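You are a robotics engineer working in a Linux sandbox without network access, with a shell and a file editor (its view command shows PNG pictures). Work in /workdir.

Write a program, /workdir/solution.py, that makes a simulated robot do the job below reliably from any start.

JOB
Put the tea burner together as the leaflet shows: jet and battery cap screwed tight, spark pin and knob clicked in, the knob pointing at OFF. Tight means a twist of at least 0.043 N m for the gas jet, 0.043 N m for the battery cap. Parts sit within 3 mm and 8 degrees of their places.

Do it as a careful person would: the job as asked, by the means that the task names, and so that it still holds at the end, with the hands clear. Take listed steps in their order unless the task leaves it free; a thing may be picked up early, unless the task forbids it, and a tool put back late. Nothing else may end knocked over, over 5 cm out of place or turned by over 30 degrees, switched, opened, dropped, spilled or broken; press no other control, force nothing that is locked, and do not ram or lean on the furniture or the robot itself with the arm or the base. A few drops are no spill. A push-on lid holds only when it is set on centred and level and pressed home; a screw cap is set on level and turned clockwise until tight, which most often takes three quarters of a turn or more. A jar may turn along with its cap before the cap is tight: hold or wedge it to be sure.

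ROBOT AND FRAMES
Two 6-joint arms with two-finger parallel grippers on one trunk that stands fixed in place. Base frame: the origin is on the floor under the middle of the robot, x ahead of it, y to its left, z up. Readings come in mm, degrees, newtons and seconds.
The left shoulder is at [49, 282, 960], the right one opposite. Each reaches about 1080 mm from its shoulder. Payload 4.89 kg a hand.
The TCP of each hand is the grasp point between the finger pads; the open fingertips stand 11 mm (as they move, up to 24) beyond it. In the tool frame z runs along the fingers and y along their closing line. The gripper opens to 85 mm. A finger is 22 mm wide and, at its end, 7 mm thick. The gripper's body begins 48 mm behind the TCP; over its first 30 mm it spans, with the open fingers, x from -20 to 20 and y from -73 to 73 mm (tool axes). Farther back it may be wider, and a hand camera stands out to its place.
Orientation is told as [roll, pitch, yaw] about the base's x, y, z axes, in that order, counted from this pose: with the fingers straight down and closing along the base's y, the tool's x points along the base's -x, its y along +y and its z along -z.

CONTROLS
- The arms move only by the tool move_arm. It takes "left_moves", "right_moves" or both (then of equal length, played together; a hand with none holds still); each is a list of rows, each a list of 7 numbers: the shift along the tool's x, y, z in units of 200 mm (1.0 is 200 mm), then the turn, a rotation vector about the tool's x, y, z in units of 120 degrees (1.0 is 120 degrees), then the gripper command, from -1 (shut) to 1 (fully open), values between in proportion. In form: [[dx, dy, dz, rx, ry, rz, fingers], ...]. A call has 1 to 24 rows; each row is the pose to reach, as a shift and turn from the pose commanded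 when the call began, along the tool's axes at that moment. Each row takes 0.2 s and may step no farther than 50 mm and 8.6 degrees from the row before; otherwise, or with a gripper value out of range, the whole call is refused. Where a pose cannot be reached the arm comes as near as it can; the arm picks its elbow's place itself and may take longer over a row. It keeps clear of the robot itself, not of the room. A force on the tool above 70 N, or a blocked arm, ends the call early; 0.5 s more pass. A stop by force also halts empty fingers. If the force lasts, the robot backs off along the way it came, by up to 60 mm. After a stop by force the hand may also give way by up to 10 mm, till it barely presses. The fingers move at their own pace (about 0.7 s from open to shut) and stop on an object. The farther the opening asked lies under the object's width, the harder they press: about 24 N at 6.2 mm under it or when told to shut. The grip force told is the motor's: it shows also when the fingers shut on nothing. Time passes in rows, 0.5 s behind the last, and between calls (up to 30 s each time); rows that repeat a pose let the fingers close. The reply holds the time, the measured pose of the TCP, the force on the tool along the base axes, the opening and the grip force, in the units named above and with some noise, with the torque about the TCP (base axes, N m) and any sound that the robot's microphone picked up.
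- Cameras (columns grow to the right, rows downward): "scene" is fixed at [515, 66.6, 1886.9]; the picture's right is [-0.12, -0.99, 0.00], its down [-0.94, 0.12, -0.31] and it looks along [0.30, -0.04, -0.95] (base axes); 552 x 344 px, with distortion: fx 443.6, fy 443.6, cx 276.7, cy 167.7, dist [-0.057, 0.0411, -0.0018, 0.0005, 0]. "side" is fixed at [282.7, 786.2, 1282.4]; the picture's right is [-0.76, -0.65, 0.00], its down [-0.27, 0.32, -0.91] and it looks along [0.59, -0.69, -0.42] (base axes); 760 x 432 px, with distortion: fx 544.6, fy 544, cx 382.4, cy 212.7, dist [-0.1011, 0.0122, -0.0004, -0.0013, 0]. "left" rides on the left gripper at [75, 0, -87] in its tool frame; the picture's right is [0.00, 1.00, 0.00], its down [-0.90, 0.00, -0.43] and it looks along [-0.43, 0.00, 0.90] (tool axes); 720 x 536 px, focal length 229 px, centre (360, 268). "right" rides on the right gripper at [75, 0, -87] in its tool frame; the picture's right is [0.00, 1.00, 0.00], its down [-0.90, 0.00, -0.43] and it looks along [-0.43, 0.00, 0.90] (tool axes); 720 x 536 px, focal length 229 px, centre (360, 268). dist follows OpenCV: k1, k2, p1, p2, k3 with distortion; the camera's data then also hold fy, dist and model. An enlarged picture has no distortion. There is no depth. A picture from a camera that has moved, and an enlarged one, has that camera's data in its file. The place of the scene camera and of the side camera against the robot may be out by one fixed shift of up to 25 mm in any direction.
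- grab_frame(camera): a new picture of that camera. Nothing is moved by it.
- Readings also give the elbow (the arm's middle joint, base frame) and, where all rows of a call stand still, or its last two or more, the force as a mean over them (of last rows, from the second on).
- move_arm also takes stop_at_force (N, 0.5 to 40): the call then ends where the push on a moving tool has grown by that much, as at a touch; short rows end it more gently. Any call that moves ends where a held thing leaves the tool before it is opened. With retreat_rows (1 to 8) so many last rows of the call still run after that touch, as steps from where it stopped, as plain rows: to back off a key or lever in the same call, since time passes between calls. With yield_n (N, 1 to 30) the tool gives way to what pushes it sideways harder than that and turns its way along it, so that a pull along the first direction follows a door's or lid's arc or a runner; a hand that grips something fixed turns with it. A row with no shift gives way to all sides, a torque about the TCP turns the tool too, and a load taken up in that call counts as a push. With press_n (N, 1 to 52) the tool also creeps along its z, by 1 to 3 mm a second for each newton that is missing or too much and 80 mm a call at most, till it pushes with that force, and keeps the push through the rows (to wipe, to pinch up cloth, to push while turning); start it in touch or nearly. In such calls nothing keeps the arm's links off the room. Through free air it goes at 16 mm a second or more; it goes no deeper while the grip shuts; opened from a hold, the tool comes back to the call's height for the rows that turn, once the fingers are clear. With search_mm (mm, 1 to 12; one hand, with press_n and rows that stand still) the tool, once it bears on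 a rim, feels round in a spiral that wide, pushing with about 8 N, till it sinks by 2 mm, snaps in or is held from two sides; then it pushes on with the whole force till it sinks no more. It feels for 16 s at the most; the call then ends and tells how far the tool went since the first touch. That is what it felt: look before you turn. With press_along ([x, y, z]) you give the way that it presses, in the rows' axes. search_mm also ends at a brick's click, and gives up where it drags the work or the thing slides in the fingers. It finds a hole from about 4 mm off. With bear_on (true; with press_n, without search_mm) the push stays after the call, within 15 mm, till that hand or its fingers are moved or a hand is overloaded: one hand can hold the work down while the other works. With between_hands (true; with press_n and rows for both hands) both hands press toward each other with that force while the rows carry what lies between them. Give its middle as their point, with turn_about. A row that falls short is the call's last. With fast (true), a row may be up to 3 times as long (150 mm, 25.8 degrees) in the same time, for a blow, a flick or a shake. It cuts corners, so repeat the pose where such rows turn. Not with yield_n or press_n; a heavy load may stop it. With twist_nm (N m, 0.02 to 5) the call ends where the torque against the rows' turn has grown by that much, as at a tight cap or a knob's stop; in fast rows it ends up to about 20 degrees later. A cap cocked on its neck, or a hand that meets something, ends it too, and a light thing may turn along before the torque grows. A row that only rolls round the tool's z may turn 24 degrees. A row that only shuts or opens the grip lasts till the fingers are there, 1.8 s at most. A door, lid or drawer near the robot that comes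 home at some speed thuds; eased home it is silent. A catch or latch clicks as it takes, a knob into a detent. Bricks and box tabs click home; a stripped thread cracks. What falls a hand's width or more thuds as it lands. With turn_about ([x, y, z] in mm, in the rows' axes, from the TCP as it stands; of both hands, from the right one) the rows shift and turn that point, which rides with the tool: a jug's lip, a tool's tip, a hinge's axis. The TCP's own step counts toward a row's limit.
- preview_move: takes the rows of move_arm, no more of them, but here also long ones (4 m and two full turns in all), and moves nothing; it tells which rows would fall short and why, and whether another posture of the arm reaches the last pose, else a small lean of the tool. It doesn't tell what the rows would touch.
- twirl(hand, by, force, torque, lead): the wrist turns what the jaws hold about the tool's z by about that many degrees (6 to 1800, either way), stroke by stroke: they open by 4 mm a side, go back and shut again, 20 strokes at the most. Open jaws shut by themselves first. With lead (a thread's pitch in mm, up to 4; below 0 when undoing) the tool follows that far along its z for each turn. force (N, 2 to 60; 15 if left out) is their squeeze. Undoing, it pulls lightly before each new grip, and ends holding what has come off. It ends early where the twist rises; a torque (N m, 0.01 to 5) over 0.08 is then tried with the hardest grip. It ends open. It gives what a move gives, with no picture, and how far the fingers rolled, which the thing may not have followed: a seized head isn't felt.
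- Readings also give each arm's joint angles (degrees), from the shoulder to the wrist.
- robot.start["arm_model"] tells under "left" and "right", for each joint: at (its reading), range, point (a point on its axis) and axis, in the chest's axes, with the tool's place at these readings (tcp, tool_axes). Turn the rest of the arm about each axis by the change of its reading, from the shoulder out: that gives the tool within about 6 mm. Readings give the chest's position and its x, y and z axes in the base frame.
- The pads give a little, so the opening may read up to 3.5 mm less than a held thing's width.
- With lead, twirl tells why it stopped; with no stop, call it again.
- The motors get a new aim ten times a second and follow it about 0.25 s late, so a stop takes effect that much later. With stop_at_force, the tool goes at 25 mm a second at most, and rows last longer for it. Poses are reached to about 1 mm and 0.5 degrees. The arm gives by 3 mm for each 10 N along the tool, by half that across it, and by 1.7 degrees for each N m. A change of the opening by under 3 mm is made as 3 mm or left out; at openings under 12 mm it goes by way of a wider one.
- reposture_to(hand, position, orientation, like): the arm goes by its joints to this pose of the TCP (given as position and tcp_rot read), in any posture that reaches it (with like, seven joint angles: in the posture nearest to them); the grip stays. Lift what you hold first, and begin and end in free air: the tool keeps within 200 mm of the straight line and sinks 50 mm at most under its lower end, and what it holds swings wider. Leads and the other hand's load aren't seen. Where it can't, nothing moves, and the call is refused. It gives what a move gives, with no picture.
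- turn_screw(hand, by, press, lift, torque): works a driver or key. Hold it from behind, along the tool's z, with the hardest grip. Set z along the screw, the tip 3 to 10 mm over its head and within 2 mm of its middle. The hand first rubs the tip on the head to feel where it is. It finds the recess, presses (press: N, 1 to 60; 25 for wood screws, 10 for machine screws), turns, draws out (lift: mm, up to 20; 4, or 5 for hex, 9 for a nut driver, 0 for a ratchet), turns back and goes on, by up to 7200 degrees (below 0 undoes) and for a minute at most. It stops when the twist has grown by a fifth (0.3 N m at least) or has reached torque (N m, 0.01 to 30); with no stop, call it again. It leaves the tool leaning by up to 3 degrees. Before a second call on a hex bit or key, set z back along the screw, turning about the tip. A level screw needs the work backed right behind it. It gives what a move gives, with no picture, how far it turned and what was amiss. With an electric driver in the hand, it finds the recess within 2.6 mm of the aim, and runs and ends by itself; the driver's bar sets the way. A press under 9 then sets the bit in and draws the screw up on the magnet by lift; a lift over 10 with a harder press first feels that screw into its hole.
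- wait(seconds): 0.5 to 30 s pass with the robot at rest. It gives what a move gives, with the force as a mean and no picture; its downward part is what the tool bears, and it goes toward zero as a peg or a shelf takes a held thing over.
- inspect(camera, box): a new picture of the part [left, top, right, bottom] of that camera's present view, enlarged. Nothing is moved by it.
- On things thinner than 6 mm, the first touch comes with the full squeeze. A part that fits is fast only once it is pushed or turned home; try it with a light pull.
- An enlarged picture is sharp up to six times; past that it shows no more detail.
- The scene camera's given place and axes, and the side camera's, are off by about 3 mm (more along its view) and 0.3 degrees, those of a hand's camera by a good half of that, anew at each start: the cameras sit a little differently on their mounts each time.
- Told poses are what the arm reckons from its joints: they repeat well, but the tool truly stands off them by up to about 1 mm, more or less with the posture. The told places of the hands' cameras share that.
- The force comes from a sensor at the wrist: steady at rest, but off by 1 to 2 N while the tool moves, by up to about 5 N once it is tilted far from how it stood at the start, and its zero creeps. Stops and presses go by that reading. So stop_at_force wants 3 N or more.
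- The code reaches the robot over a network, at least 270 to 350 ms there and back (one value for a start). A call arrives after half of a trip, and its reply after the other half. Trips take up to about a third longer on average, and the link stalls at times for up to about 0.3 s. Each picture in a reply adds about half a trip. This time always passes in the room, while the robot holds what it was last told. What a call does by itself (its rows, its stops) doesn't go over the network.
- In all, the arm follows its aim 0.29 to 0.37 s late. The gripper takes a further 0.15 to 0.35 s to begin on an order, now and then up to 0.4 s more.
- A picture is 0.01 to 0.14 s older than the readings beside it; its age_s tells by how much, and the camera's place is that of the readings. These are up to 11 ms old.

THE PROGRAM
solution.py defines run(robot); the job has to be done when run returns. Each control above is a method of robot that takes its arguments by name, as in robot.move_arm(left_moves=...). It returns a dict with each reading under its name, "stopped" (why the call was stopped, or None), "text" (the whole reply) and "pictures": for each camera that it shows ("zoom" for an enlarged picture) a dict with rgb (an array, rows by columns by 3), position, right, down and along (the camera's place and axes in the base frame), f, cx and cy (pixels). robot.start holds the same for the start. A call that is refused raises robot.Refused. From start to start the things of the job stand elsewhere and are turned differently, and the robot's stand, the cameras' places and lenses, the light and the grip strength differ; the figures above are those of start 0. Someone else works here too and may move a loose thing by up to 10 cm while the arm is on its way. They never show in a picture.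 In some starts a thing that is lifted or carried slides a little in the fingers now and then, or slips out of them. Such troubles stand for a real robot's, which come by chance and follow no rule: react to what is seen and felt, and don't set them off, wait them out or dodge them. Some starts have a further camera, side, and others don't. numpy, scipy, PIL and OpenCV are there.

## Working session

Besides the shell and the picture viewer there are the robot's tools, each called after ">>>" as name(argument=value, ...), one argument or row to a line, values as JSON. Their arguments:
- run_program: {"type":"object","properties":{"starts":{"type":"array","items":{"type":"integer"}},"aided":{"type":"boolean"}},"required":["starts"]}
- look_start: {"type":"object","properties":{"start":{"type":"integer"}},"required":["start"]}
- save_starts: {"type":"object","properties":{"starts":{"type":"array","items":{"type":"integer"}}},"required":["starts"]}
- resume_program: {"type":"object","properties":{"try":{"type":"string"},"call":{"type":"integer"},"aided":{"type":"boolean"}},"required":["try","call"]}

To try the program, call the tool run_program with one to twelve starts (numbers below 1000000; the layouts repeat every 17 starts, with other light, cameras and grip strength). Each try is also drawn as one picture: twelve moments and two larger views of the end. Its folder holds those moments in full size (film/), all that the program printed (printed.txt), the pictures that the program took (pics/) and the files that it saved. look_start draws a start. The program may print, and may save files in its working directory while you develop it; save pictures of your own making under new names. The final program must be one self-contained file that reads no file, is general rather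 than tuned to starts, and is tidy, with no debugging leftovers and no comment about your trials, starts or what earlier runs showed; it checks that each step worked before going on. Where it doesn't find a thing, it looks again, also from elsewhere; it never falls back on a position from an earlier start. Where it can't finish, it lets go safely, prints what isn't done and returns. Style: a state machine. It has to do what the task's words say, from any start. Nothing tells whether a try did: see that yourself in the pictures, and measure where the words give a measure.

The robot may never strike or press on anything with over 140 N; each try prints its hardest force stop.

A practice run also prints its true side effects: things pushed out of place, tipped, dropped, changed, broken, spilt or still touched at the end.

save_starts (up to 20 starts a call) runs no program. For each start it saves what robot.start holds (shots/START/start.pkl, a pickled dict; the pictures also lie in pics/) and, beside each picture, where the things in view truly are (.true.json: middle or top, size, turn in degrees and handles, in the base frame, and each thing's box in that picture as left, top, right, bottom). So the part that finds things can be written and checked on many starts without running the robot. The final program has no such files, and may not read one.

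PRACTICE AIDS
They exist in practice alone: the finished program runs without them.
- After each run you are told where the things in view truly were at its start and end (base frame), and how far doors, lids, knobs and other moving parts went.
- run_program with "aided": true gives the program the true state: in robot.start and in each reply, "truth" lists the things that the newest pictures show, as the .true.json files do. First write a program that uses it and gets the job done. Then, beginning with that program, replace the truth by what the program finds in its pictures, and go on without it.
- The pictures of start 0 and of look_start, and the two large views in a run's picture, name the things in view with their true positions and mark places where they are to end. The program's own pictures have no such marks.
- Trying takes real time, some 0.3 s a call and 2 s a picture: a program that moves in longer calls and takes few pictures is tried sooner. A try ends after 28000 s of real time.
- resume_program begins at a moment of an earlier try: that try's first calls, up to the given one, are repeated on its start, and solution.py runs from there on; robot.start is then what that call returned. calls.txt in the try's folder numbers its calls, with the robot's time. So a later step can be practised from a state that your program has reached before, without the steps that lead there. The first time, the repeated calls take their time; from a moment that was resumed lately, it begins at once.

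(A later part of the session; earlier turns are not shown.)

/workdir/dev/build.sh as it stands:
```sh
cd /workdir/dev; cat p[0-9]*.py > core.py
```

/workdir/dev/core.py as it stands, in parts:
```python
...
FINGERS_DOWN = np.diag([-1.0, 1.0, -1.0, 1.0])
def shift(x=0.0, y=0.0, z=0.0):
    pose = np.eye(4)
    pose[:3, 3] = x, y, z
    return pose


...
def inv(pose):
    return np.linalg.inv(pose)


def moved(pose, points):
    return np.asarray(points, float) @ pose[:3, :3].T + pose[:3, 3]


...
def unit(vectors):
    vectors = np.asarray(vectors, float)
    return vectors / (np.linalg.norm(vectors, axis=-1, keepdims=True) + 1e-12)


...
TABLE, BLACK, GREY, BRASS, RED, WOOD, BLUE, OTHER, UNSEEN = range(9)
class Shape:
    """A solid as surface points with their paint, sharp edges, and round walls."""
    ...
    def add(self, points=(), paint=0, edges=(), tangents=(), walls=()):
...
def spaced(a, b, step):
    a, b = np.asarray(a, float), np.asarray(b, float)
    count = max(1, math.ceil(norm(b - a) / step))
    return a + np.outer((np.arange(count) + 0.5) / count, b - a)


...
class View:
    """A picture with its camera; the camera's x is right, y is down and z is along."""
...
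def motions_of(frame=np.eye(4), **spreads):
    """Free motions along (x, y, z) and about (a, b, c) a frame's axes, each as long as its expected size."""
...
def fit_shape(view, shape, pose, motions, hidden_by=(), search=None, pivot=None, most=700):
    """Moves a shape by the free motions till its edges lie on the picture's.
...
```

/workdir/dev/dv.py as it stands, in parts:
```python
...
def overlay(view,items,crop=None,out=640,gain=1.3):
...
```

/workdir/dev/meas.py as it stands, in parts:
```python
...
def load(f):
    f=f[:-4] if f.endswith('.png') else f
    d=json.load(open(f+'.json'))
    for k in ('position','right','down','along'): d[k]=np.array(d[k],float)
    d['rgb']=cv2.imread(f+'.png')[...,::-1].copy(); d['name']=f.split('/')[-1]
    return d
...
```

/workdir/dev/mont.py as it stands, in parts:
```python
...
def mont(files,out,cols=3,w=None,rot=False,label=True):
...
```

```bash
cd /workdir; cat dev/p4_vision.py dev/dv.py dev/lib0.py dev/t1.py summ.py dev/mont.py
```

```text
# ---------------------------------------------------------------- fitting shapes to pictures

class View:
    """A picture with its camera; the camera's x is right, y is down and z is along."""

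    def __init__(self, picture, correction=(0.0, 0.0, 0.0)):
        self.rgb = np.ascontiguousarray(picture['rgb'])
        self.height, self.width = self.rgb.shape[:2]
        self.focal = float(picture['f'])
        self.centre = np.array([picture['cx'] - 0.5, picture['cy'] - 0.5])
        self.axes = np.array([picture['right'], picture['down'], picture['along']], float)
        self.eye = np.array(picture['position'], float) + correction
        self.tone = np.log(cv2.GaussianBlur(self.rgb.astype(np.float32), (0, 0), 0.8) + 20)
        self.blockers = np.zeros((0, 3))

    def project(self, points):
        """Pixels and depths of points."""
        local = (points - self.eye) @ self.axes.T
        depth = np.maximum(local[..., 2], 1.0)
        return self.centre + self.focal * local[..., :2] / depth[..., None], depth

    def inside(self, pixels, margin=0):
        return np.all((pixels >= margin) & (pixels <= [self.width - 1 - margin, self.height - 1 - margin]), -1)

    def depth_test(self, solids, points, slack=2.5, spread=0):
        """Which points have none of the solids' points in front of them."""
        pixels, depth = self.project(points)
        cell = max(self.focal / np.median(depth), 1.0)
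        size = (np.array([self.width, self.height]) / cell).astype(int) + 1
        nearest = np.full(size[::-1], 1e6, np.float32)
        for cloud, grow in solids:
            at, far = self.project(cloud)
            keep = self.inside(at) & (far > 1)
            at = (at[keep] / cell).astype(int)
            layer = np.full_like(nearest, 1e6)
            np.minimum.at(layer, (at[:, 1], at[:, 0]), far[keep].astype(np.float32))
            nearest = np.minimum(nearest, cv2.erode(layer, np.ones((2 * grow + 1,) * 2, np.uint8)))
        at = np.clip((pixels / cell).astype(int), 0, size - 1)
        return self.inside(pixels, 4) & (depth < nearest[at[:, 1], at[:, 0]] + slack)


class EdgeScan:
    """The strength of the picture's edges along the normal of each visible model edge."""

    def __init__(self, view, points, tangents, pivot, motions, reach):
        pixels, depth = view.project(points)
        along = (view.project(points + 0.1 * tangents)[0] - pixels) * 10
        normals = unit(along)[:, ::-1] * [1, -1]
        self.scale = view.focal / np.median(depth)
        self.step = max(0.5, self.scale / 8)
        self.half = int(reach * self.scale / self.step) + 8
        self.offsets = np.arange(-self.half, self.half + 1) * self.step
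        grid = (pixels[:, None] + self.offsets[None, :, None] * normals[:, None]).astype(np.float32)
        tone = cv2.remap(view.tone, grid[..., 0], grid[..., 1], cv2.INTER_LINEAR, borderMode=cv2.BORDER_REPLICATE)
        lag = max(1, round(1.0 / self.step))
        slope = np.linalg.norm(np.roll(tone, -lag, 1) - np.roll(tone, lag, 1), axis=2)
        slope[:, :lag] = slope[:, -lag:] = 0
        side = 3 * lag
        ridge = np.maximum(slope - 0.5 * np.minimum(np.roll(slope, side, 1), np.roll(slope, -side, 1)), 0)
        self.strength = (ridge ** 2 / (ridge ** 2 + 0.15 ** 2)).astype(np.float32)
        peak = (slope > np.roll(slope, 1, 1)) & (slope >= np.roll(slope, -1, 1))
        before, after = np.roll(slope, 1, 1), np.roll(slope, -1, 1)
        self.peak_weight = self.strength * peak
        self.peak_at = self.offsets + self.step * peak * (after - before) / (2 * np.maximum(2 * slope - before - after, 1e-6))
        velocity = [m[:3] + np.cross(np.radians(m[3:]), points - pivot) for m in motions]
        self.gain = np.stack([((view.project(points + 0.05 * v)[0] - pixels) * normals).sum(1) * 20 for v in velocity], 1)

    def scores(self, trials, blur):
        """Mean edge strength for each row of trial motions."""
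        width = 2 * int(blur * self.scale / self.step) + 1
        strength = cv2.blur(cv2.dilate(self.peak_weight, np.ones((1, width), np.uint8)), (width, 1))
        at = np.clip(np.rint(trials @ self.gain.T / self.step).astype(int) + self.half, 0, 2 * self.half)
        return strength[np.arange(len(strength)), at].mean(1)

    def pull(self, motion, softness):
        """For each edge point, how firmly and to what offset the picture draws it."""
        sigma = max(softness * self.scale, 0.6)
        weight = self.peak_weight * np.exp(-0.5 * ((self.peak_at - (self.gain @ motion)[:, None]) / sigma) ** 2)
        total = weight.sum(1)
        return total / (total + 0.15) / sigma ** 2, (weight * self.peak_at).sum(1) / (total + 1e-9), total


def motions_of(frame=np.eye(4), **spreads):
    """Free motions along (x, y, z) and about (a, b, c) a frame's axes, each as long as its expected size."""
    rows = np.zeros((len(spreads), 6))
    for row, (name, spread) in zip(rows, spreads.items()):
        k = 'xyzabc'.index(name)
        row[k // 3 * 3:k // 3 * 3 + 3] = frame[:3, k % 3] * spread
    return rows


def fit_shape(view, shape, pose, motions, hidden_by=(), search=None, pivot=None, most=700):
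    """Moves a shape by the free motions till its edges lie on the picture's.

    The first `search` motions are tried over their whole range before all are refined.
    Returns the pose and the share of the visible edges that the picture bears out.
    """
    pivot = moved(pose, shape.points.mean(0)) if pivot is None else pivot
    radius = np.linalg.norm(moved(pose, shape.edges) - pivot, axis=1).mean()
    travel = np.linalg.norm(motions[:, :3], axis=1) + np.radians(np.linalg.norm(motions[:, 3:], axis=1)) * radius
    total = np.zeros(len(motions))

    def posed(amounts):
        motion = amounts @ motions
        return shift(*motion[:3]) @ turned_about(pose, pivot, turn(*motion[3:]))

    def scan(reach):
        now = posed(total)
        edges, tangents = shape.outline(moved(inv(now), view.eye))
        edges, tangents = moved(now, edges), tangents @ now[:3, :3].T
        solids = [(moved(now, shape.points), 0), (view.blockers, 2)] + [(cloud, 1) for cloud in hidden_by]
        seen = view.depth_test(solids, edges) & (np.abs((unit(edges - view.eye) * tangents).sum(1)) < 0.95)
        seen = np.flatnonzero(seen)
        seen = seen[np.linspace(0, len(seen) - 1, min(most, len(seen))).astype(int)]
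        if len(seen) < 20:
            return None
        return EdgeScan(view, edges[seen], tangents[seen], pivot + (total @ motions)[:3], motions, reach)

    span = 1.0
    while search and span * travel[:search].max() > 0.8:
        edges = scan(span * norm(travel[:search]))
        if edges is None:
            return pose, 0.0
        count = {1: 12, 2: 12, 3: 7}.get(search, 3)
        grain = max(span * travel[:search].max() / count, 0.4)
        axes = [np.linspace(-span, span, 2 * math.ceil(span * t / grain) + 1) for t in travel[:search]]
        trials = np.stack(np.meshgrid(*axes), -1).reshape(-1, search)
        trials = np.pad(trials, ((0, 0), (0, len(motions) - search)))
        score = edges.scores(trials, grain * 0.6) - 0.01 * ((trials + total) ** 2).sum(1)
        total += trials[score.argmax()]
        span *= 0.35 if grain > 0.4 else 0.0
    for softness in ((0.8, 0.5), (0.35, 0.25)):
        edges = scan(3.0)
        if edges is None:
            return pose, 0.0
        step = np.zeros(len(motions))
        for soft in np.repeat(softness, 8):
            weight, target, found = edges.pull(step, soft)
            weight = weight * min(1.0, 40 / len(weight))
            normal = edges.gain.T @ (edges.gain * weight[:, None]) + np.eye(len(motions))
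            step = np.linalg.solve(normal, edges.gain.T @ (weight * target) - total)
        total += step
    return posed(total), float(np.minimum(edges.pull(step, 0.4)[2], 1).mean())


import os,time,sys
os.system('sh /workdir/dev/build.sh')
from meas import load,top_rect
from mont import mont
from core import *
def overlay(view,items,crop=None,out=640,gain=1.3):
    P=np.vstack([moved(p,s.edges) for s,p in items]); uv=view.project(P)[0]; uv=uv[view.inside(uv)]
    if crop is None:
        lo,hi=uv.min(0),uv.max(0); c=(lo+hi)/2; r=(hi-lo).max()/2*1.15+4
    else: c,r=np.array(crop[:2]),crop[2]
    k=out/2/r
    M=np.array([[-k,0,out/2+k*c[0]],[0,-k,out/2+k*c[1]]])
    im=cv2.warpAffine(np.clip(view.rgb[...,::-1]*gain,0,255).astype(np.uint8),M,(out,out),flags=cv2.INTER_CUBIC)
    for s,p in items:
        e,t=s.outline(moved(inv(p),view.eye)); e=moved(p,e)
        vis=view.depth_test([(moved(q,x.points),0) for x,q in items]+[(view.blockers,2)],e)
        for u in view.project(e[vis])[0]@M[:,:2].T+M[:,2]:
            cv2.circle(im,(int(u[0]*16),int(u[1]*16)),12,(0,255,0),-1,cv2.LINE_AA,4)
    return im
def pstr(p): return '[%.1f %.1f %.1f] yaw %.1f tilt %.1f'%(*p[:3,3],heading(p[:3,0]),tilt_of(p))
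import math, json
import numpy as np
import cv2
from scipy.spatial.transform import Rotation as Rot

R0 = np.diag([-1.0, 1.0, -1.0])

def rot_of(rpy):
    return Rot.from_euler('xyz', rpy, degrees=True).as_matrix() @ R0

def rpy_of(R):
    return Rot.from_matrix(R @ R0.T).as_euler('xyz', degrees=True)

def Rz(a): return Rot.from_euler('z', a, degrees=True).as_matrix()
def Ry(a): return Rot.from_euler('y', a, degrees=True).as_matrix()
def Rx(a): return Rot.from_euler('x', a, degrees=True).as_matrix()

def project(pic, P):
    P = np.asarray(P, float) - pic['position']
    x, y, z = P @ pic['right'], P @ pic['down'], P @ pic['along']
    return np.stack([pic['cx'] + pic['f'] * x / z, pic['cy'] + pic.get('fy', pic['f']) * y / z], -1)

class Bot:
    def __init__(s, robot):
        s.r = robot; s.last = robot.start
        s.open = {'left': 85.0, 'right': 85.0}
        s.cmd = {h: s.pose(h) for h in ('left', 'right')}
    def pose(s, h):
        return np.array(s.last[h + '_position'], float), rot_of(s.last[h + '_tcp_rot'])
    def call(s, name, **k):
        r = getattr(s.r, name)(**k)
        if 'left_position' in r: s.last = r
        return r
    def move(s, h, p, R=None, w=None, step=40.0, astep=8.0, hold=0, **k):
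        p = np.array(p, float)
        if w is not None: s.open[h] = w
        g = float(np.clip(s.open[h] / 42.5 - 1, -1, 1))
        p0, Ra = s.cmd[h]
        if R is None: R = Ra
        rv = Rot.from_matrix(Ra.T @ R).as_rotvec()
        n = max(1, int(math.ceil(max(np.linalg.norm(p - p0) / step, np.degrees(np.linalg.norm(rv)) / astep))))
        path = [(p0 + (p - p0) * i / n, Ra @ Rot.from_rotvec(rv * i / n).as_matrix()) for i in range(1, n + 1)] + [(p, R)] * hold
        while path:
            part, path = path[:24], path[24:]
            pc, Rc = s.cmd[h]
            rows = [list(Rc.T @ (q - pc) / 200) + list(np.degrees(Rot.from_matrix(Rc.T @ Q).as_rotvec()) / 120) + [g] for q, Q in part]
            r = s.call('move_arm', **{h + '_moves': [[float(v) for v in x] for x in rows]}, **k)
            if r['stopped'] or 'press_n' in k:
                s.cmd[h] = s.pose(h)
                if r['stopped']: break
            else:
                s.cmd[h] = part[-1]
        return r
    def zoom(s, h, P, size, pic=None):
        p, R = s.pose(h)
        cam = dict(position=p + R @ [75, 0, -87], right=R @ [0, 1, 0], down=R @ [-0.9023, 0, -0.4311], along=R @ [-0.4311, 0, 0.9023], f=229, cx=360, cy=268)
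        u, v = project(cam, P)
        d = (np.array(P) - cam['position']) @ cam['along']
        hh = max(45, size / 2 / d * 229); ww = hh * 720 / 536
        box = [int(max(0, u - ww)), int(max(0, v - hh)), int(min(720, u + ww)), int(min(536, v + hh))]
        return s.call('inspect', camera=h, box=box)
from dv import *
z=lambda n:View(load('/workdir/runs/004_start0/pics/%03d_zoom'%n))
jobs=[('drip ring',[16],853,-374,-81),('burner cup',[22,25],955,-142,0),('flame ring',[28,31],819,-124,0),('burner cap',[34,37],850,-230,0),('knob collar',[40,43],706,-282,0),('gas jet',[46,49],763,-181,-120),
('pan support',[54,56],1040,400,1),('trivet',[60,62],858,390,-70),('gas knob',[66,68],900,252,82),('battery cap',[72,74],845,197,0),('block',[84,86],743,254,-11),('battery',[92],700,120,0),('spark pin',[78,80],754,219,161)]
ims=[]
for n,ids,x,y,a in jobs:
    for i in ids:
        v=z(i); p=shift(x,y,740)@turn(z=a)
        if n=='spark pin': p=shift(x,y,745)@turn(z=a)@turn(y=90)@shift(z=-19.5)
        t=time.time()
        q,s=fit_shape(v,SHAPES[n],p,motions_of(x=6,y=6,c=8,z=0.5),search=3)
        print(n,i,pstr(q),round(s,2),round(time.time()-t,2))
        ims.append(overlay(v,[(SHAPES[n],q)],out=480))
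mont(ims[:12],'/tmp/a.png',4);mont(ims[12:],'/tmp/b.png',4)
import json,pickle,numpy as np,os
def truth(s):
    T={}
    for c in ['scene','side','left','right']:
        try:
            for t in json.load(open(f'/workdir/shots/{s}/pics/000_{c}.true.json'))['things']: T[t['name']]=t
        except Exception as e: pass
    return T
if __name__=='__main__':
  for s in sorted(map(int,os.listdir('shots')),key=lambda s:(s%17,s)):
    st=pickle.load(open(f'shots/{s}/start.pkl','rb'))
    T=truth(s)
    f=lambda n:(T[n]['centre'],T[n]['yaw'],T[n]['tilt']) if n in T else None
    print(s%17,s,len(st['pictures']),st['pictures']['scene']['rgb'].shape[:2],st['pictures']['left']['rgb'].shape[:2],st['pictures']['left']['f'],f('tea burner body'),f('spark pin'),f('parts block'),f('battery')[0])
import sys,glob,cv2,numpy as np
def mont(files,out,cols=3,w=None,rot=False,label=True):
    ims=[]
    for f in files:
        im=cv2.imread(f) if isinstance(f,str) else f
        if rot: im=im[::-1,::-1].copy()
        if w: im=cv2.resize(im,(w,int(im.shape[0]*w/im.shape[1])),interpolation=cv2.INTER_AREA if w<im.shape[1] else cv2.INTER_CUBIC)
        if label and isinstance(f,str): cv2.putText(im,f.split('/')[-1][:-4],(3,14),0,0.5,(0,255,255),1)
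        ims.append(im)
    H=max(i.shape[0] for i in ims);W=max(i.shape[1] for i in ims)
    rows=(len(ims)+cols-1)//cols
    M=np.zeros((rows*H,cols*W,3),np.uint8)
    for k,i in enumerate(ims): M[k//cols*H:k//cols*H+i.shape[0],k%cols*W:k%cols*W+i.shape[1]]=i
    cv2.imwrite(out,M)
if __name__=='__main__':
    out,cols,w,rot=sys.argv[1:5]
    mont(sys.argv[5:],out,int(cols),int(w),int(rot))
```

View /workdir/start0/pics/000_scene.png

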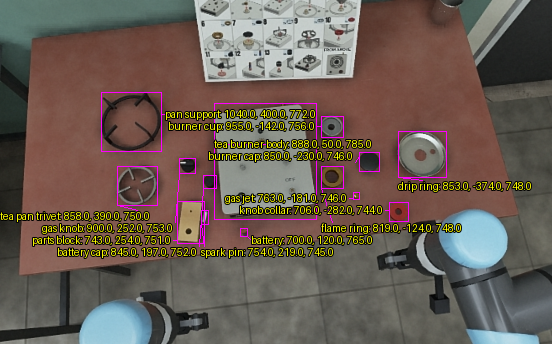

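View /workdir/start0/pics/000_side.png

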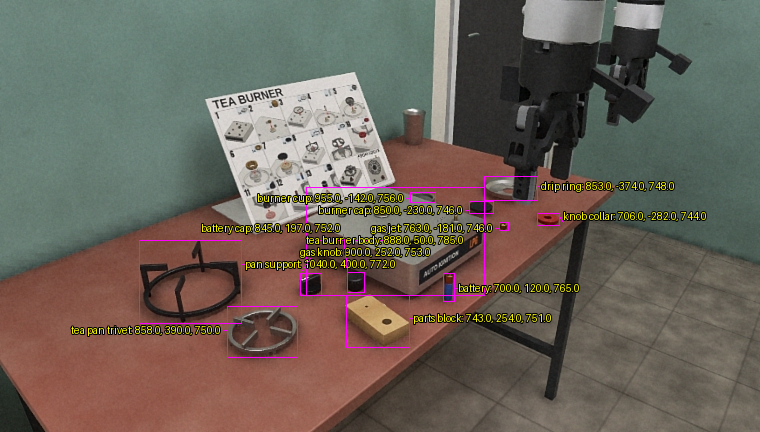

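```bash
cd /workdir; cat dev/kin0.py dev/meas.py | head -120; for r in runs/*; do echo $r; ls $r; ls $r/pics | grep png | tr '\n' ' '; echo; done
```

```text
import numpy as np, pickle
from lib0 import *
for s in (0,5):
  st=pickle.load(open(f'/workdir/shots/{s}/start.pkl','rb'))
  for h in ('left','right'):
    m=st['arm_model'][h]; P=np.array(m['point']);A=np.array(m['axis']);t=np.array(m['tcp'])
    e=A[1]
    pl=lambda v:v-e*(v@e)
    print(h,m['at'],'upper',np.linalg.norm(pl(P[3]-P[1])),'fore',np.linalg.norm(pl(P[4]-P[3])),'d4',(P[6]-P[0])@e,'d5',(P[6]-P[4])@A[5],'d6',(t-P[6])@np.array(m['tool_axes'])[2], pl(P[1]-P[0]), (P[3]-P[0])@e,(P[4]-P[0])@e)
import json,cv2,numpy as np,glob,sys
from lib0 import *
from mont import mont
def load(f):
    f=f[:-4] if f.endswith('.png') else f
    d=json.load(open(f+'.json'))
    for k in ('position','right','down','along'): d[k]=np.array(d[k],float)
    d['rgb']=cv2.imread(f+'.png')[...,::-1].copy(); d['name']=f.split('/')[-1]
    return d
def ray(pic,u,v):
    d=pic['along']+pic['right']*(u-pic['cx'])/pic['f']+pic['down']*(v-pic['cy'])/pic['f']
    return d/np.linalg.norm(d)
def hit(pic,u,v,z):
    d=ray(pic,u,v); return pic['position']+d*(z-pic['position'][2])/d[2]
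def tri(obs):
    A=np.zeros((3,3));b=np.zeros(3)
    for pic,u,v in obs:
        d=ray(pic,u,v);M=np.eye(3)-np.outer(d,d);A+=M;b+=M@pic['position']
    X=np.linalg.solve(A,b)
    return X,[np.round(np.linalg.norm(np.cross(ray(p,u,v),X-p['position'])),2) for p,u,v in obs]
def mpx(pic,u,v,ox,oy,w=480):
    s=720/w
    return pic,719-(u-ox)*s,535-(v-oy)*s
def side_rect(pic,c,rr,zz,scale=20,az=None):
    """unproject on the vertical plane through c that faces the camera"""
    d=np.array(c[:2])-pic['position'][:2]; d/=np.linalg.norm(d)
    e=np.array([d[1],-d[0],0]) if az is None else np.array([np.cos(np.radians(az)),np.sin(np.radians(az)),0])
    a=np.arange(-rr,rr,1/scale); z=np.arange(zz[1],zz[0],-1/scale)
    A,Z=np.meshgrid(a,z)
    P=np.array([c[0],c[1],0])+A[...,None]*e+Z[...,None]*np.array([0,0,1.])
    uv=project(pic,P).astype(np.float32)
    return cv2.remap(pic['rgb'],uv[...,0],uv[...,1],cv2.INTER_CUBIC)
def top_rect(pic,c,z,half,scale,yaw=0,grid=10):
    a=np.arange(half,-half,-1/scale)
    Y,X=np.meshgrid(a,a)
    P=np.stack([X,Y,0*X],-1)@Rz(yaw).T+[c[0],c[1],z]
    uv=project(pic,P).astype(np.float32)
    im=cv2.remap(pic['rgb'],uv[...,0],uv[...,1],cv2.INTER_CUBIC)[...,::-1].copy()
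    if grid:
      for g in np.arange(-int(half/grid)*grid,half+.1,grid):
        k=int(round((half-g)*scale))
        if 0<=k<im.shape[0]:
            im[k,::4]=(0,255,0);im[::4,k]=(0,255,0)
            cv2.putText(im,'%g'%g,(0,k),0,.35,(0,255,255));cv2.putText(im,'%g'%g,(k,10),0,.35,(0,255,255))
    return im
runs/002_start0
calls.txt
film
film.png
pics
printed.txt
solution.py
000_left.png 000_right.png 000_scene.png 000_side.png 001_zoom.png 002_zoom.png 003_zoom.png 004_zoom.png 005_zoom.png 006_zoom.png 007_zoom.png 008_zoom.png 
runs/003_start0
calls.txt
film
film.png
pics
printed.txt
solution.py
000_left.png 000_right.png 000_scene.png 000_side.png 003_right.png 006_right.png 
runs/004_start0
calls.txt
film
film.png
pics
printed.txt
solution.py
000_left.png 000_right.png 000_scene.png 000_side.png 003_zoom.png 004_zoom.png 006_zoom.png 007_zoom.png 008_zoom.png 009_zoom.png 010_zoom.png 011_zoom.png 012_zoom.png 016_zoom.png 018_zoom.png 022_zoom.png 025_zoom.png 028_zoom.png 031_zoom.png 034_zoom.png 037_zoom.png 040_zoom.png 043_zoom.png 046_zoom.png 049_zoom.png 054_zoom.png 056_zoom.png 060_zoom.png 062_zoom.png 066_zoom.png 068_zoom.png 072_zoom.png 074_zoom.png 078_zoom.png 080_zoom.png 084_zoom.png 086_zoom.png 090_zoom.png 092_zoom.png 096_left.png 
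runs/006_start1
calls.txt
film
film.png
pics
printed.txt
solution.py
000_left.png 000_right.png 000_scene.png 000_side.png 002_right.png 005_right.png 006_zoom.png 007_zoom.png 008_zoom.png 009_zoom.png 011_right.png 012_zoom.png 015_right.png 016_zoom.png 018_right.png 019_zoom.png 022_right.png 023_zoom.png 026_right.png 027_zoom.png 029_right.png 030_zoom.png 031_zoom.png 032_zoom.png 035_right.png 036_zoom.png 037_zoom.png 039_right.png 040_zoom.png 
runs/007_start11
calls.txt
film
film.png
pics
printed.txt
solution.py
000_left.png 000_right.png 000_scene.png 000_side.png 003_zoom.png 008_zoom.png 014_zoom.png 019_zoom.png 024_zoom.png 
runs/007_start12
calls.txt
film
film.png
pics
printed.txt
solution.py
000_left.png 000_right.png 000_scene.png 000_side.png 003_zoom.png 008_zoom.png 013_zoom.png 019_zoom.png 025_zoom.png 030_zoom.png 035_zoom.png 040_zoom.png 
runs/008_start1
calls.txt
film
film.png
pics
printed.txt
solution.py
000_left.png 000_right.png 000_scene.png 000_side.png 003_zoom.png 006_zoom.png 008_zoom.png 010_zoom.png 024_left.png 026_left.png 027_side.png 
```

```bash
cd /workdir/dev; python mont.py /tmp/a.png 2 720 0 ../runs/008_start1/pics/003_zoom.png ../runs/008_start1/pics/006_zoom.png ../runs/008_start1/pics/008_zoom.png ../runs/008_start1/pics/010_zoom.png; python mont.py /tmp/b.png 3 640 0 ../runs/002_start0/pics/00[1-6]_zoom.png; cat e5.py; cat ../runs/008_start1/calls.txt
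```

```text
def run(robot):
    b = Bot(robot)
    T = {t['name']: t for t in robot.start['truth']}
    def pr(r, h): print(r['time'], r[h + '_position'], r[h + '_tcp_rot'], r[h + '_wrist_force'], r[h + '_torque'], r[h + '_grip_width'], r[h + '_gripper_force'], r['stopped'])
    h = 'right'
    pr(b.move(h, [760, -620, 860], rot_of([0, 0, 0])), h)
    pr(b.call('wait', seconds=0.5), h)
    b.call('inspect', camera=h, box=[200, 200, 520, 438])
    for w in (50, 12, 0):
        pr(b.move(h, [760, -620, 860], w=w), h)
        b.call('inspect', camera=h, box=[280, 240, 440, 359])
    pr(b.move(h, [760, -620, 780]), h)
    pr(b.move(h, [760, -620, 760], stop_at_force=4, step=2), h)
    pr(b.call('wait', seconds=0.5), h)
    pr(b.move(h, [760, -620, 780], w=85, hold=3), h)
    pr(b.move(h, [760, -620, 757]), h)
    pr(b.move(h, [760, -620, 745], stop_at_force=4, step=1), h)
    pr(b.call('wait', seconds=0.5), h)
    pr(b.move(h, [650, -200, 1000]), h)
    r = b.move('left', [650, 60, 1060], Rx(-60) @ rot_of([0, 0, 90]))
    pr(r, 'left'); print(r['text'])
    b.call('grab_frame', camera='left')
    b.move(h, [650, -200, 1000], rot_of([0, 0, 90]), w=10)
    b.call('grab_frame', camera='left')
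    b.call('grab_frame', camera='side')
1 2.9 s move_arm
2 4.2 s wait
3 4.5 s inspect
4 6.2 s move_arm
5 6.5 s inspect
6 8.4 s move_arm
7 8.7 s inspect
8 10.4 s move_arm
9 10.7 s inspect
10 12.2 s move_arm
11 15.2 s move_arm
12 16.4 s wait
13 18.2 s move_arm
14 19.4 s move_arm
15 22.3 s move_arm
16 23.6 s wait
17 27.2 s move_arm
18 31.0 s move_arm
19 31.2 s grab_frame
20 34.8 s move_arm
21 35.1 s grab_frame
22 35.5 s grab_frame
```

View /tmp/a.png

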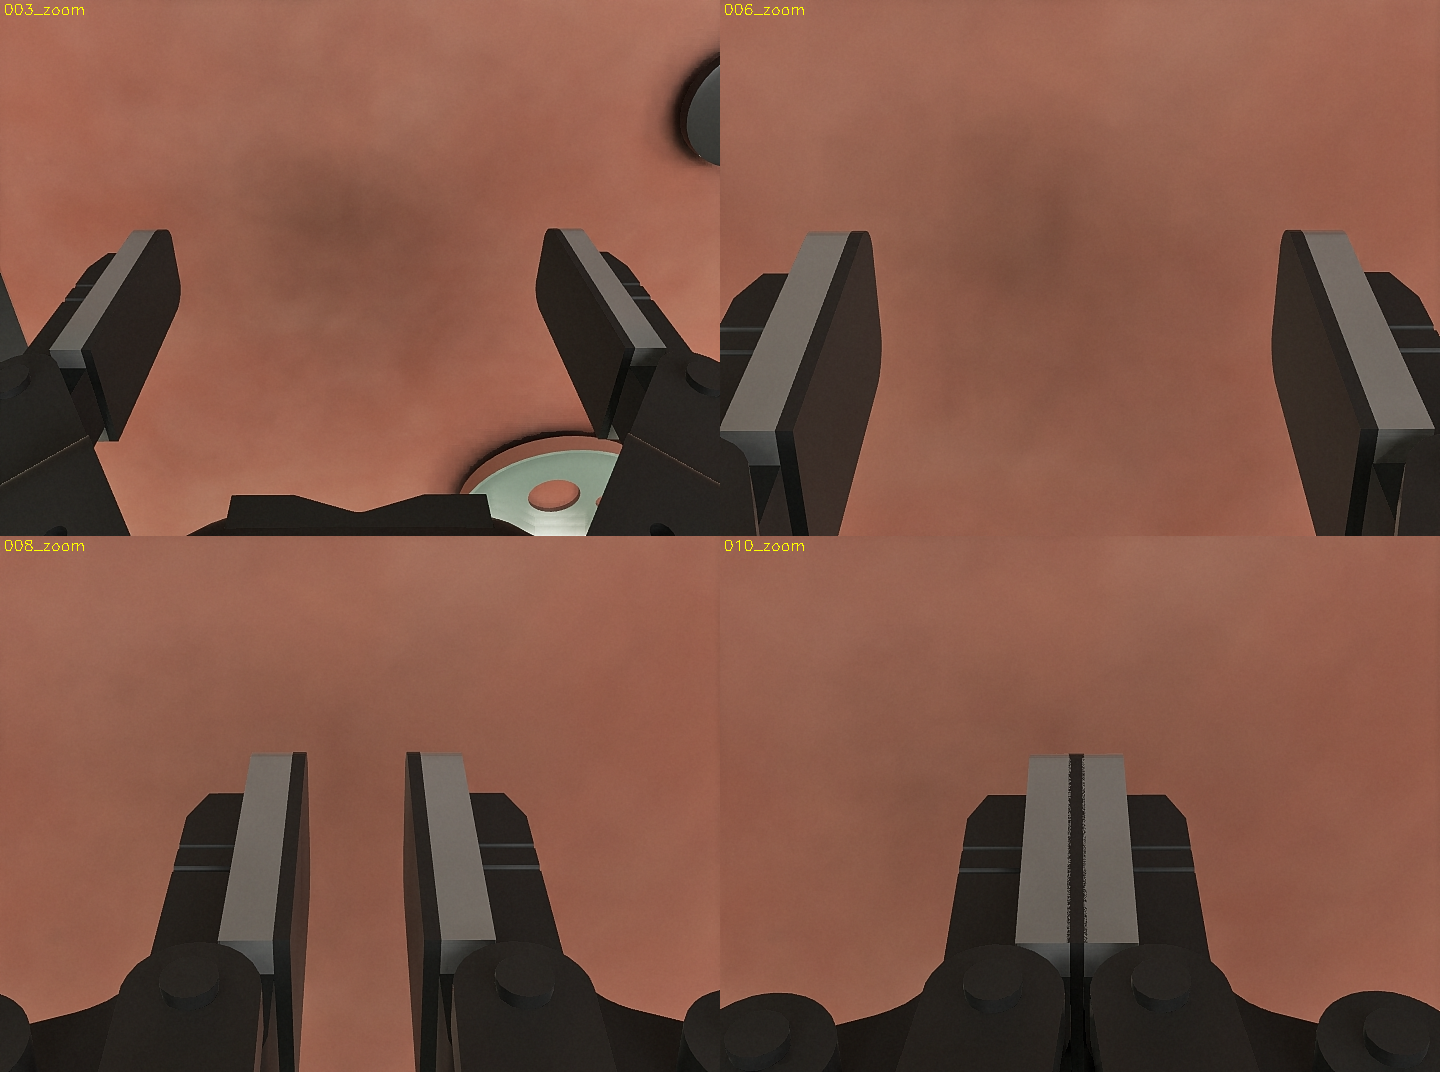

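View /tmp/b.png

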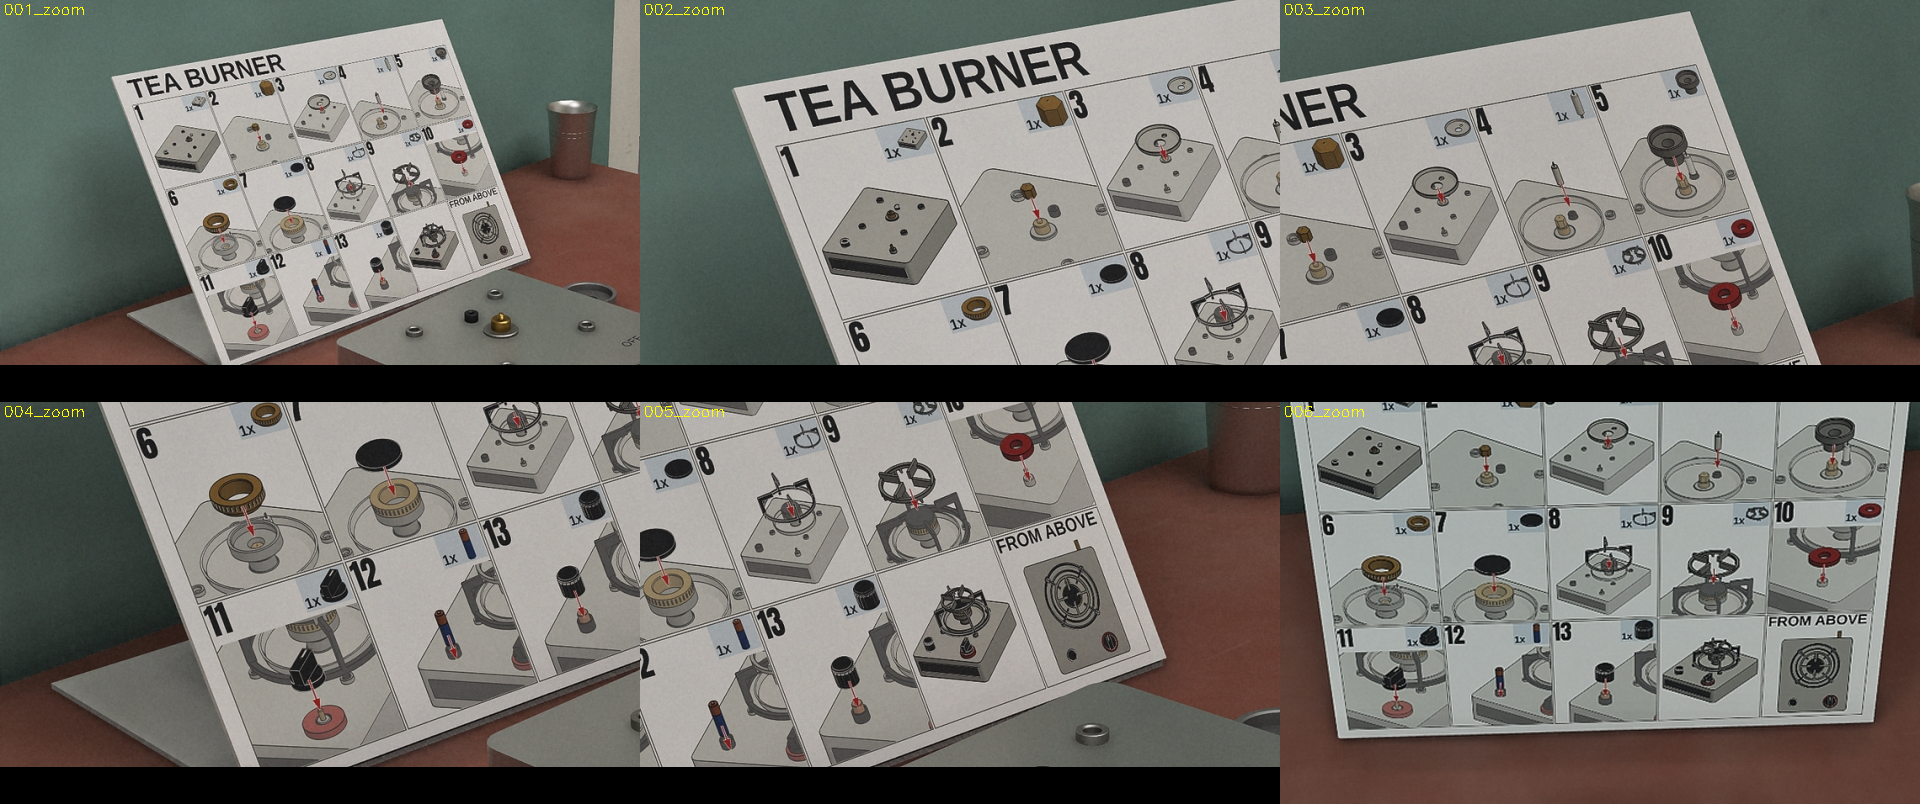

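```bash
cd /workdir/dev; cat ../runs/008_start1/printed.txt | head -8; cat > t2.py <<'EOF'
from dv import *
import pickle
def tool(st,h):
    return shift(*st[h+'_position'])@np.block([[Rotation.from_euler('xyz',st[h+'_tcp_rot'],degrees=True).as_matrix(),np.zeros((3,1))],[np.zeros((1,3)),np.ones((1,1))]])@FINGERS_DOWN
def tip_of(w): return 11.2+math.sqrt(57.5**2-(37-(85.3-w)/2)**2)-44
def line(a,b):
    l=spaced(a,b,0.5); return Shape().add(l,GREY,l,np.tile(unit(np.subtract(b,a)),(len(l),1)))
def pads(w,a=1.5,b=6.7,rear=37.5,t1=1.0,t0=0):
    t=tip_of(w); out=[]
    for s in (-1,1):
        y0,y1,y2=s*w/2,s*(w/2+a),s*(w/2+b)
        out+=[line((11,y1,t-rear+2),(11,y1,t-5)),line((11,y2,t-rear+2),(11,y2,t-5)),line((11,y1,t-rear),(11,y2,t-rear)),line((10,y0,t-t1),(10,y2,t-t1)),
              line((-7,y0,t-t0),(7,y0,t-t0)),line((-11,y0,t-rear+2),(-11,y0,t-5))]
    return Shape(*out)
if __name__=='__main__':
    T=shift(760.2,-620.2,860.2)@FINGERS_DOWN
    ims=[]
    for n,w in ((3,85.3),(6,50.4),(8,12.4)):
        pic=load('/workdir/runs/008_start1/pics/%03d_zoom'%n); v=View(pic)
        print(moved(inv(T),v.eye))
        s=pads(w)
        q,sc=fit_shape(v,s,T,motions_of(T,x=4,y=4,z=4),search=3)
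        print(w,(inv(T)@q)[:3,3].round(2),sc)
        ims.append(overlay(v,[(s,q)],out=900))
    mont(ims,'/tmp/a.png',2)
EOF
python t2.py
```

```text
2.9 [760.2, -620.2, 860.0] [0.1, 0.1, 0.0] [0.3, -0.6, 0.4] [0.07, 0.05, 0.0] 85.3 0.0 None
4.2 [760.2, -620.2, 860.2] [0.0, 0.0, 0.0] [0.4, -0.6, 0.5] [0.09, 0.06, 0.01] 85.3 0.1 None
6.2 [760.2, -620.2, 860.2] [0.0, 0.0, 0.0] [0.4, -0.5, 0.3] [0.06, 0.06, 0.0] 50.4 0.0 None
8.4 [760.2, -620.2, 860.2] [0.0, 0.0, 0.0] [0.5, -0.7, 0.2] [0.1, 0.09, 0.0] 12.4 0.0 None
10.4 [760.2, -620.2, 860.2] [0.0, 0.0, 0.0] [0.5, -0.5, 0.1] [0.06, 0.08, 0.0] 0.0 24.0 None
12.2 [760.2, -619.7, 780.5] [0.0, 0.0, 0.0] [-0.3, -0.2, 0.7] [0.03, -0.04, 0.0] 0.0 24.5 None
15.2 [760.3, -619.7, 764.2] [0.0, 0.0, 0.0] [0.4, -0.6, 1.0] [0.08, 0.07, 0.0] 0.0 24.4 stopped in row 10 (right hand): the force on the tool changed by as much as was asked; the commanded pose now lies on the row's line, as far along as the tool got
16.4 [760.3, -619.7, 764.2] [0.0, 0.0, 0.0] [0.7, -0.6, 0.2] [0.08, 0.1, 0.0] 0.0 24.3 None
[ 76.7   0.5 -87.5]
85.3 [ 2.19  0.02 -0.9 ] 0.9014101921405551
[ 76.7   0.5 -87.5]
50.4 [ 2.05 -0.05 -0.85] 0.9053098640632504
[ 76.7   0.5 -87.5]
12.4 [ 1.58 -0.06 -0.06] 0.9185642954168398
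```

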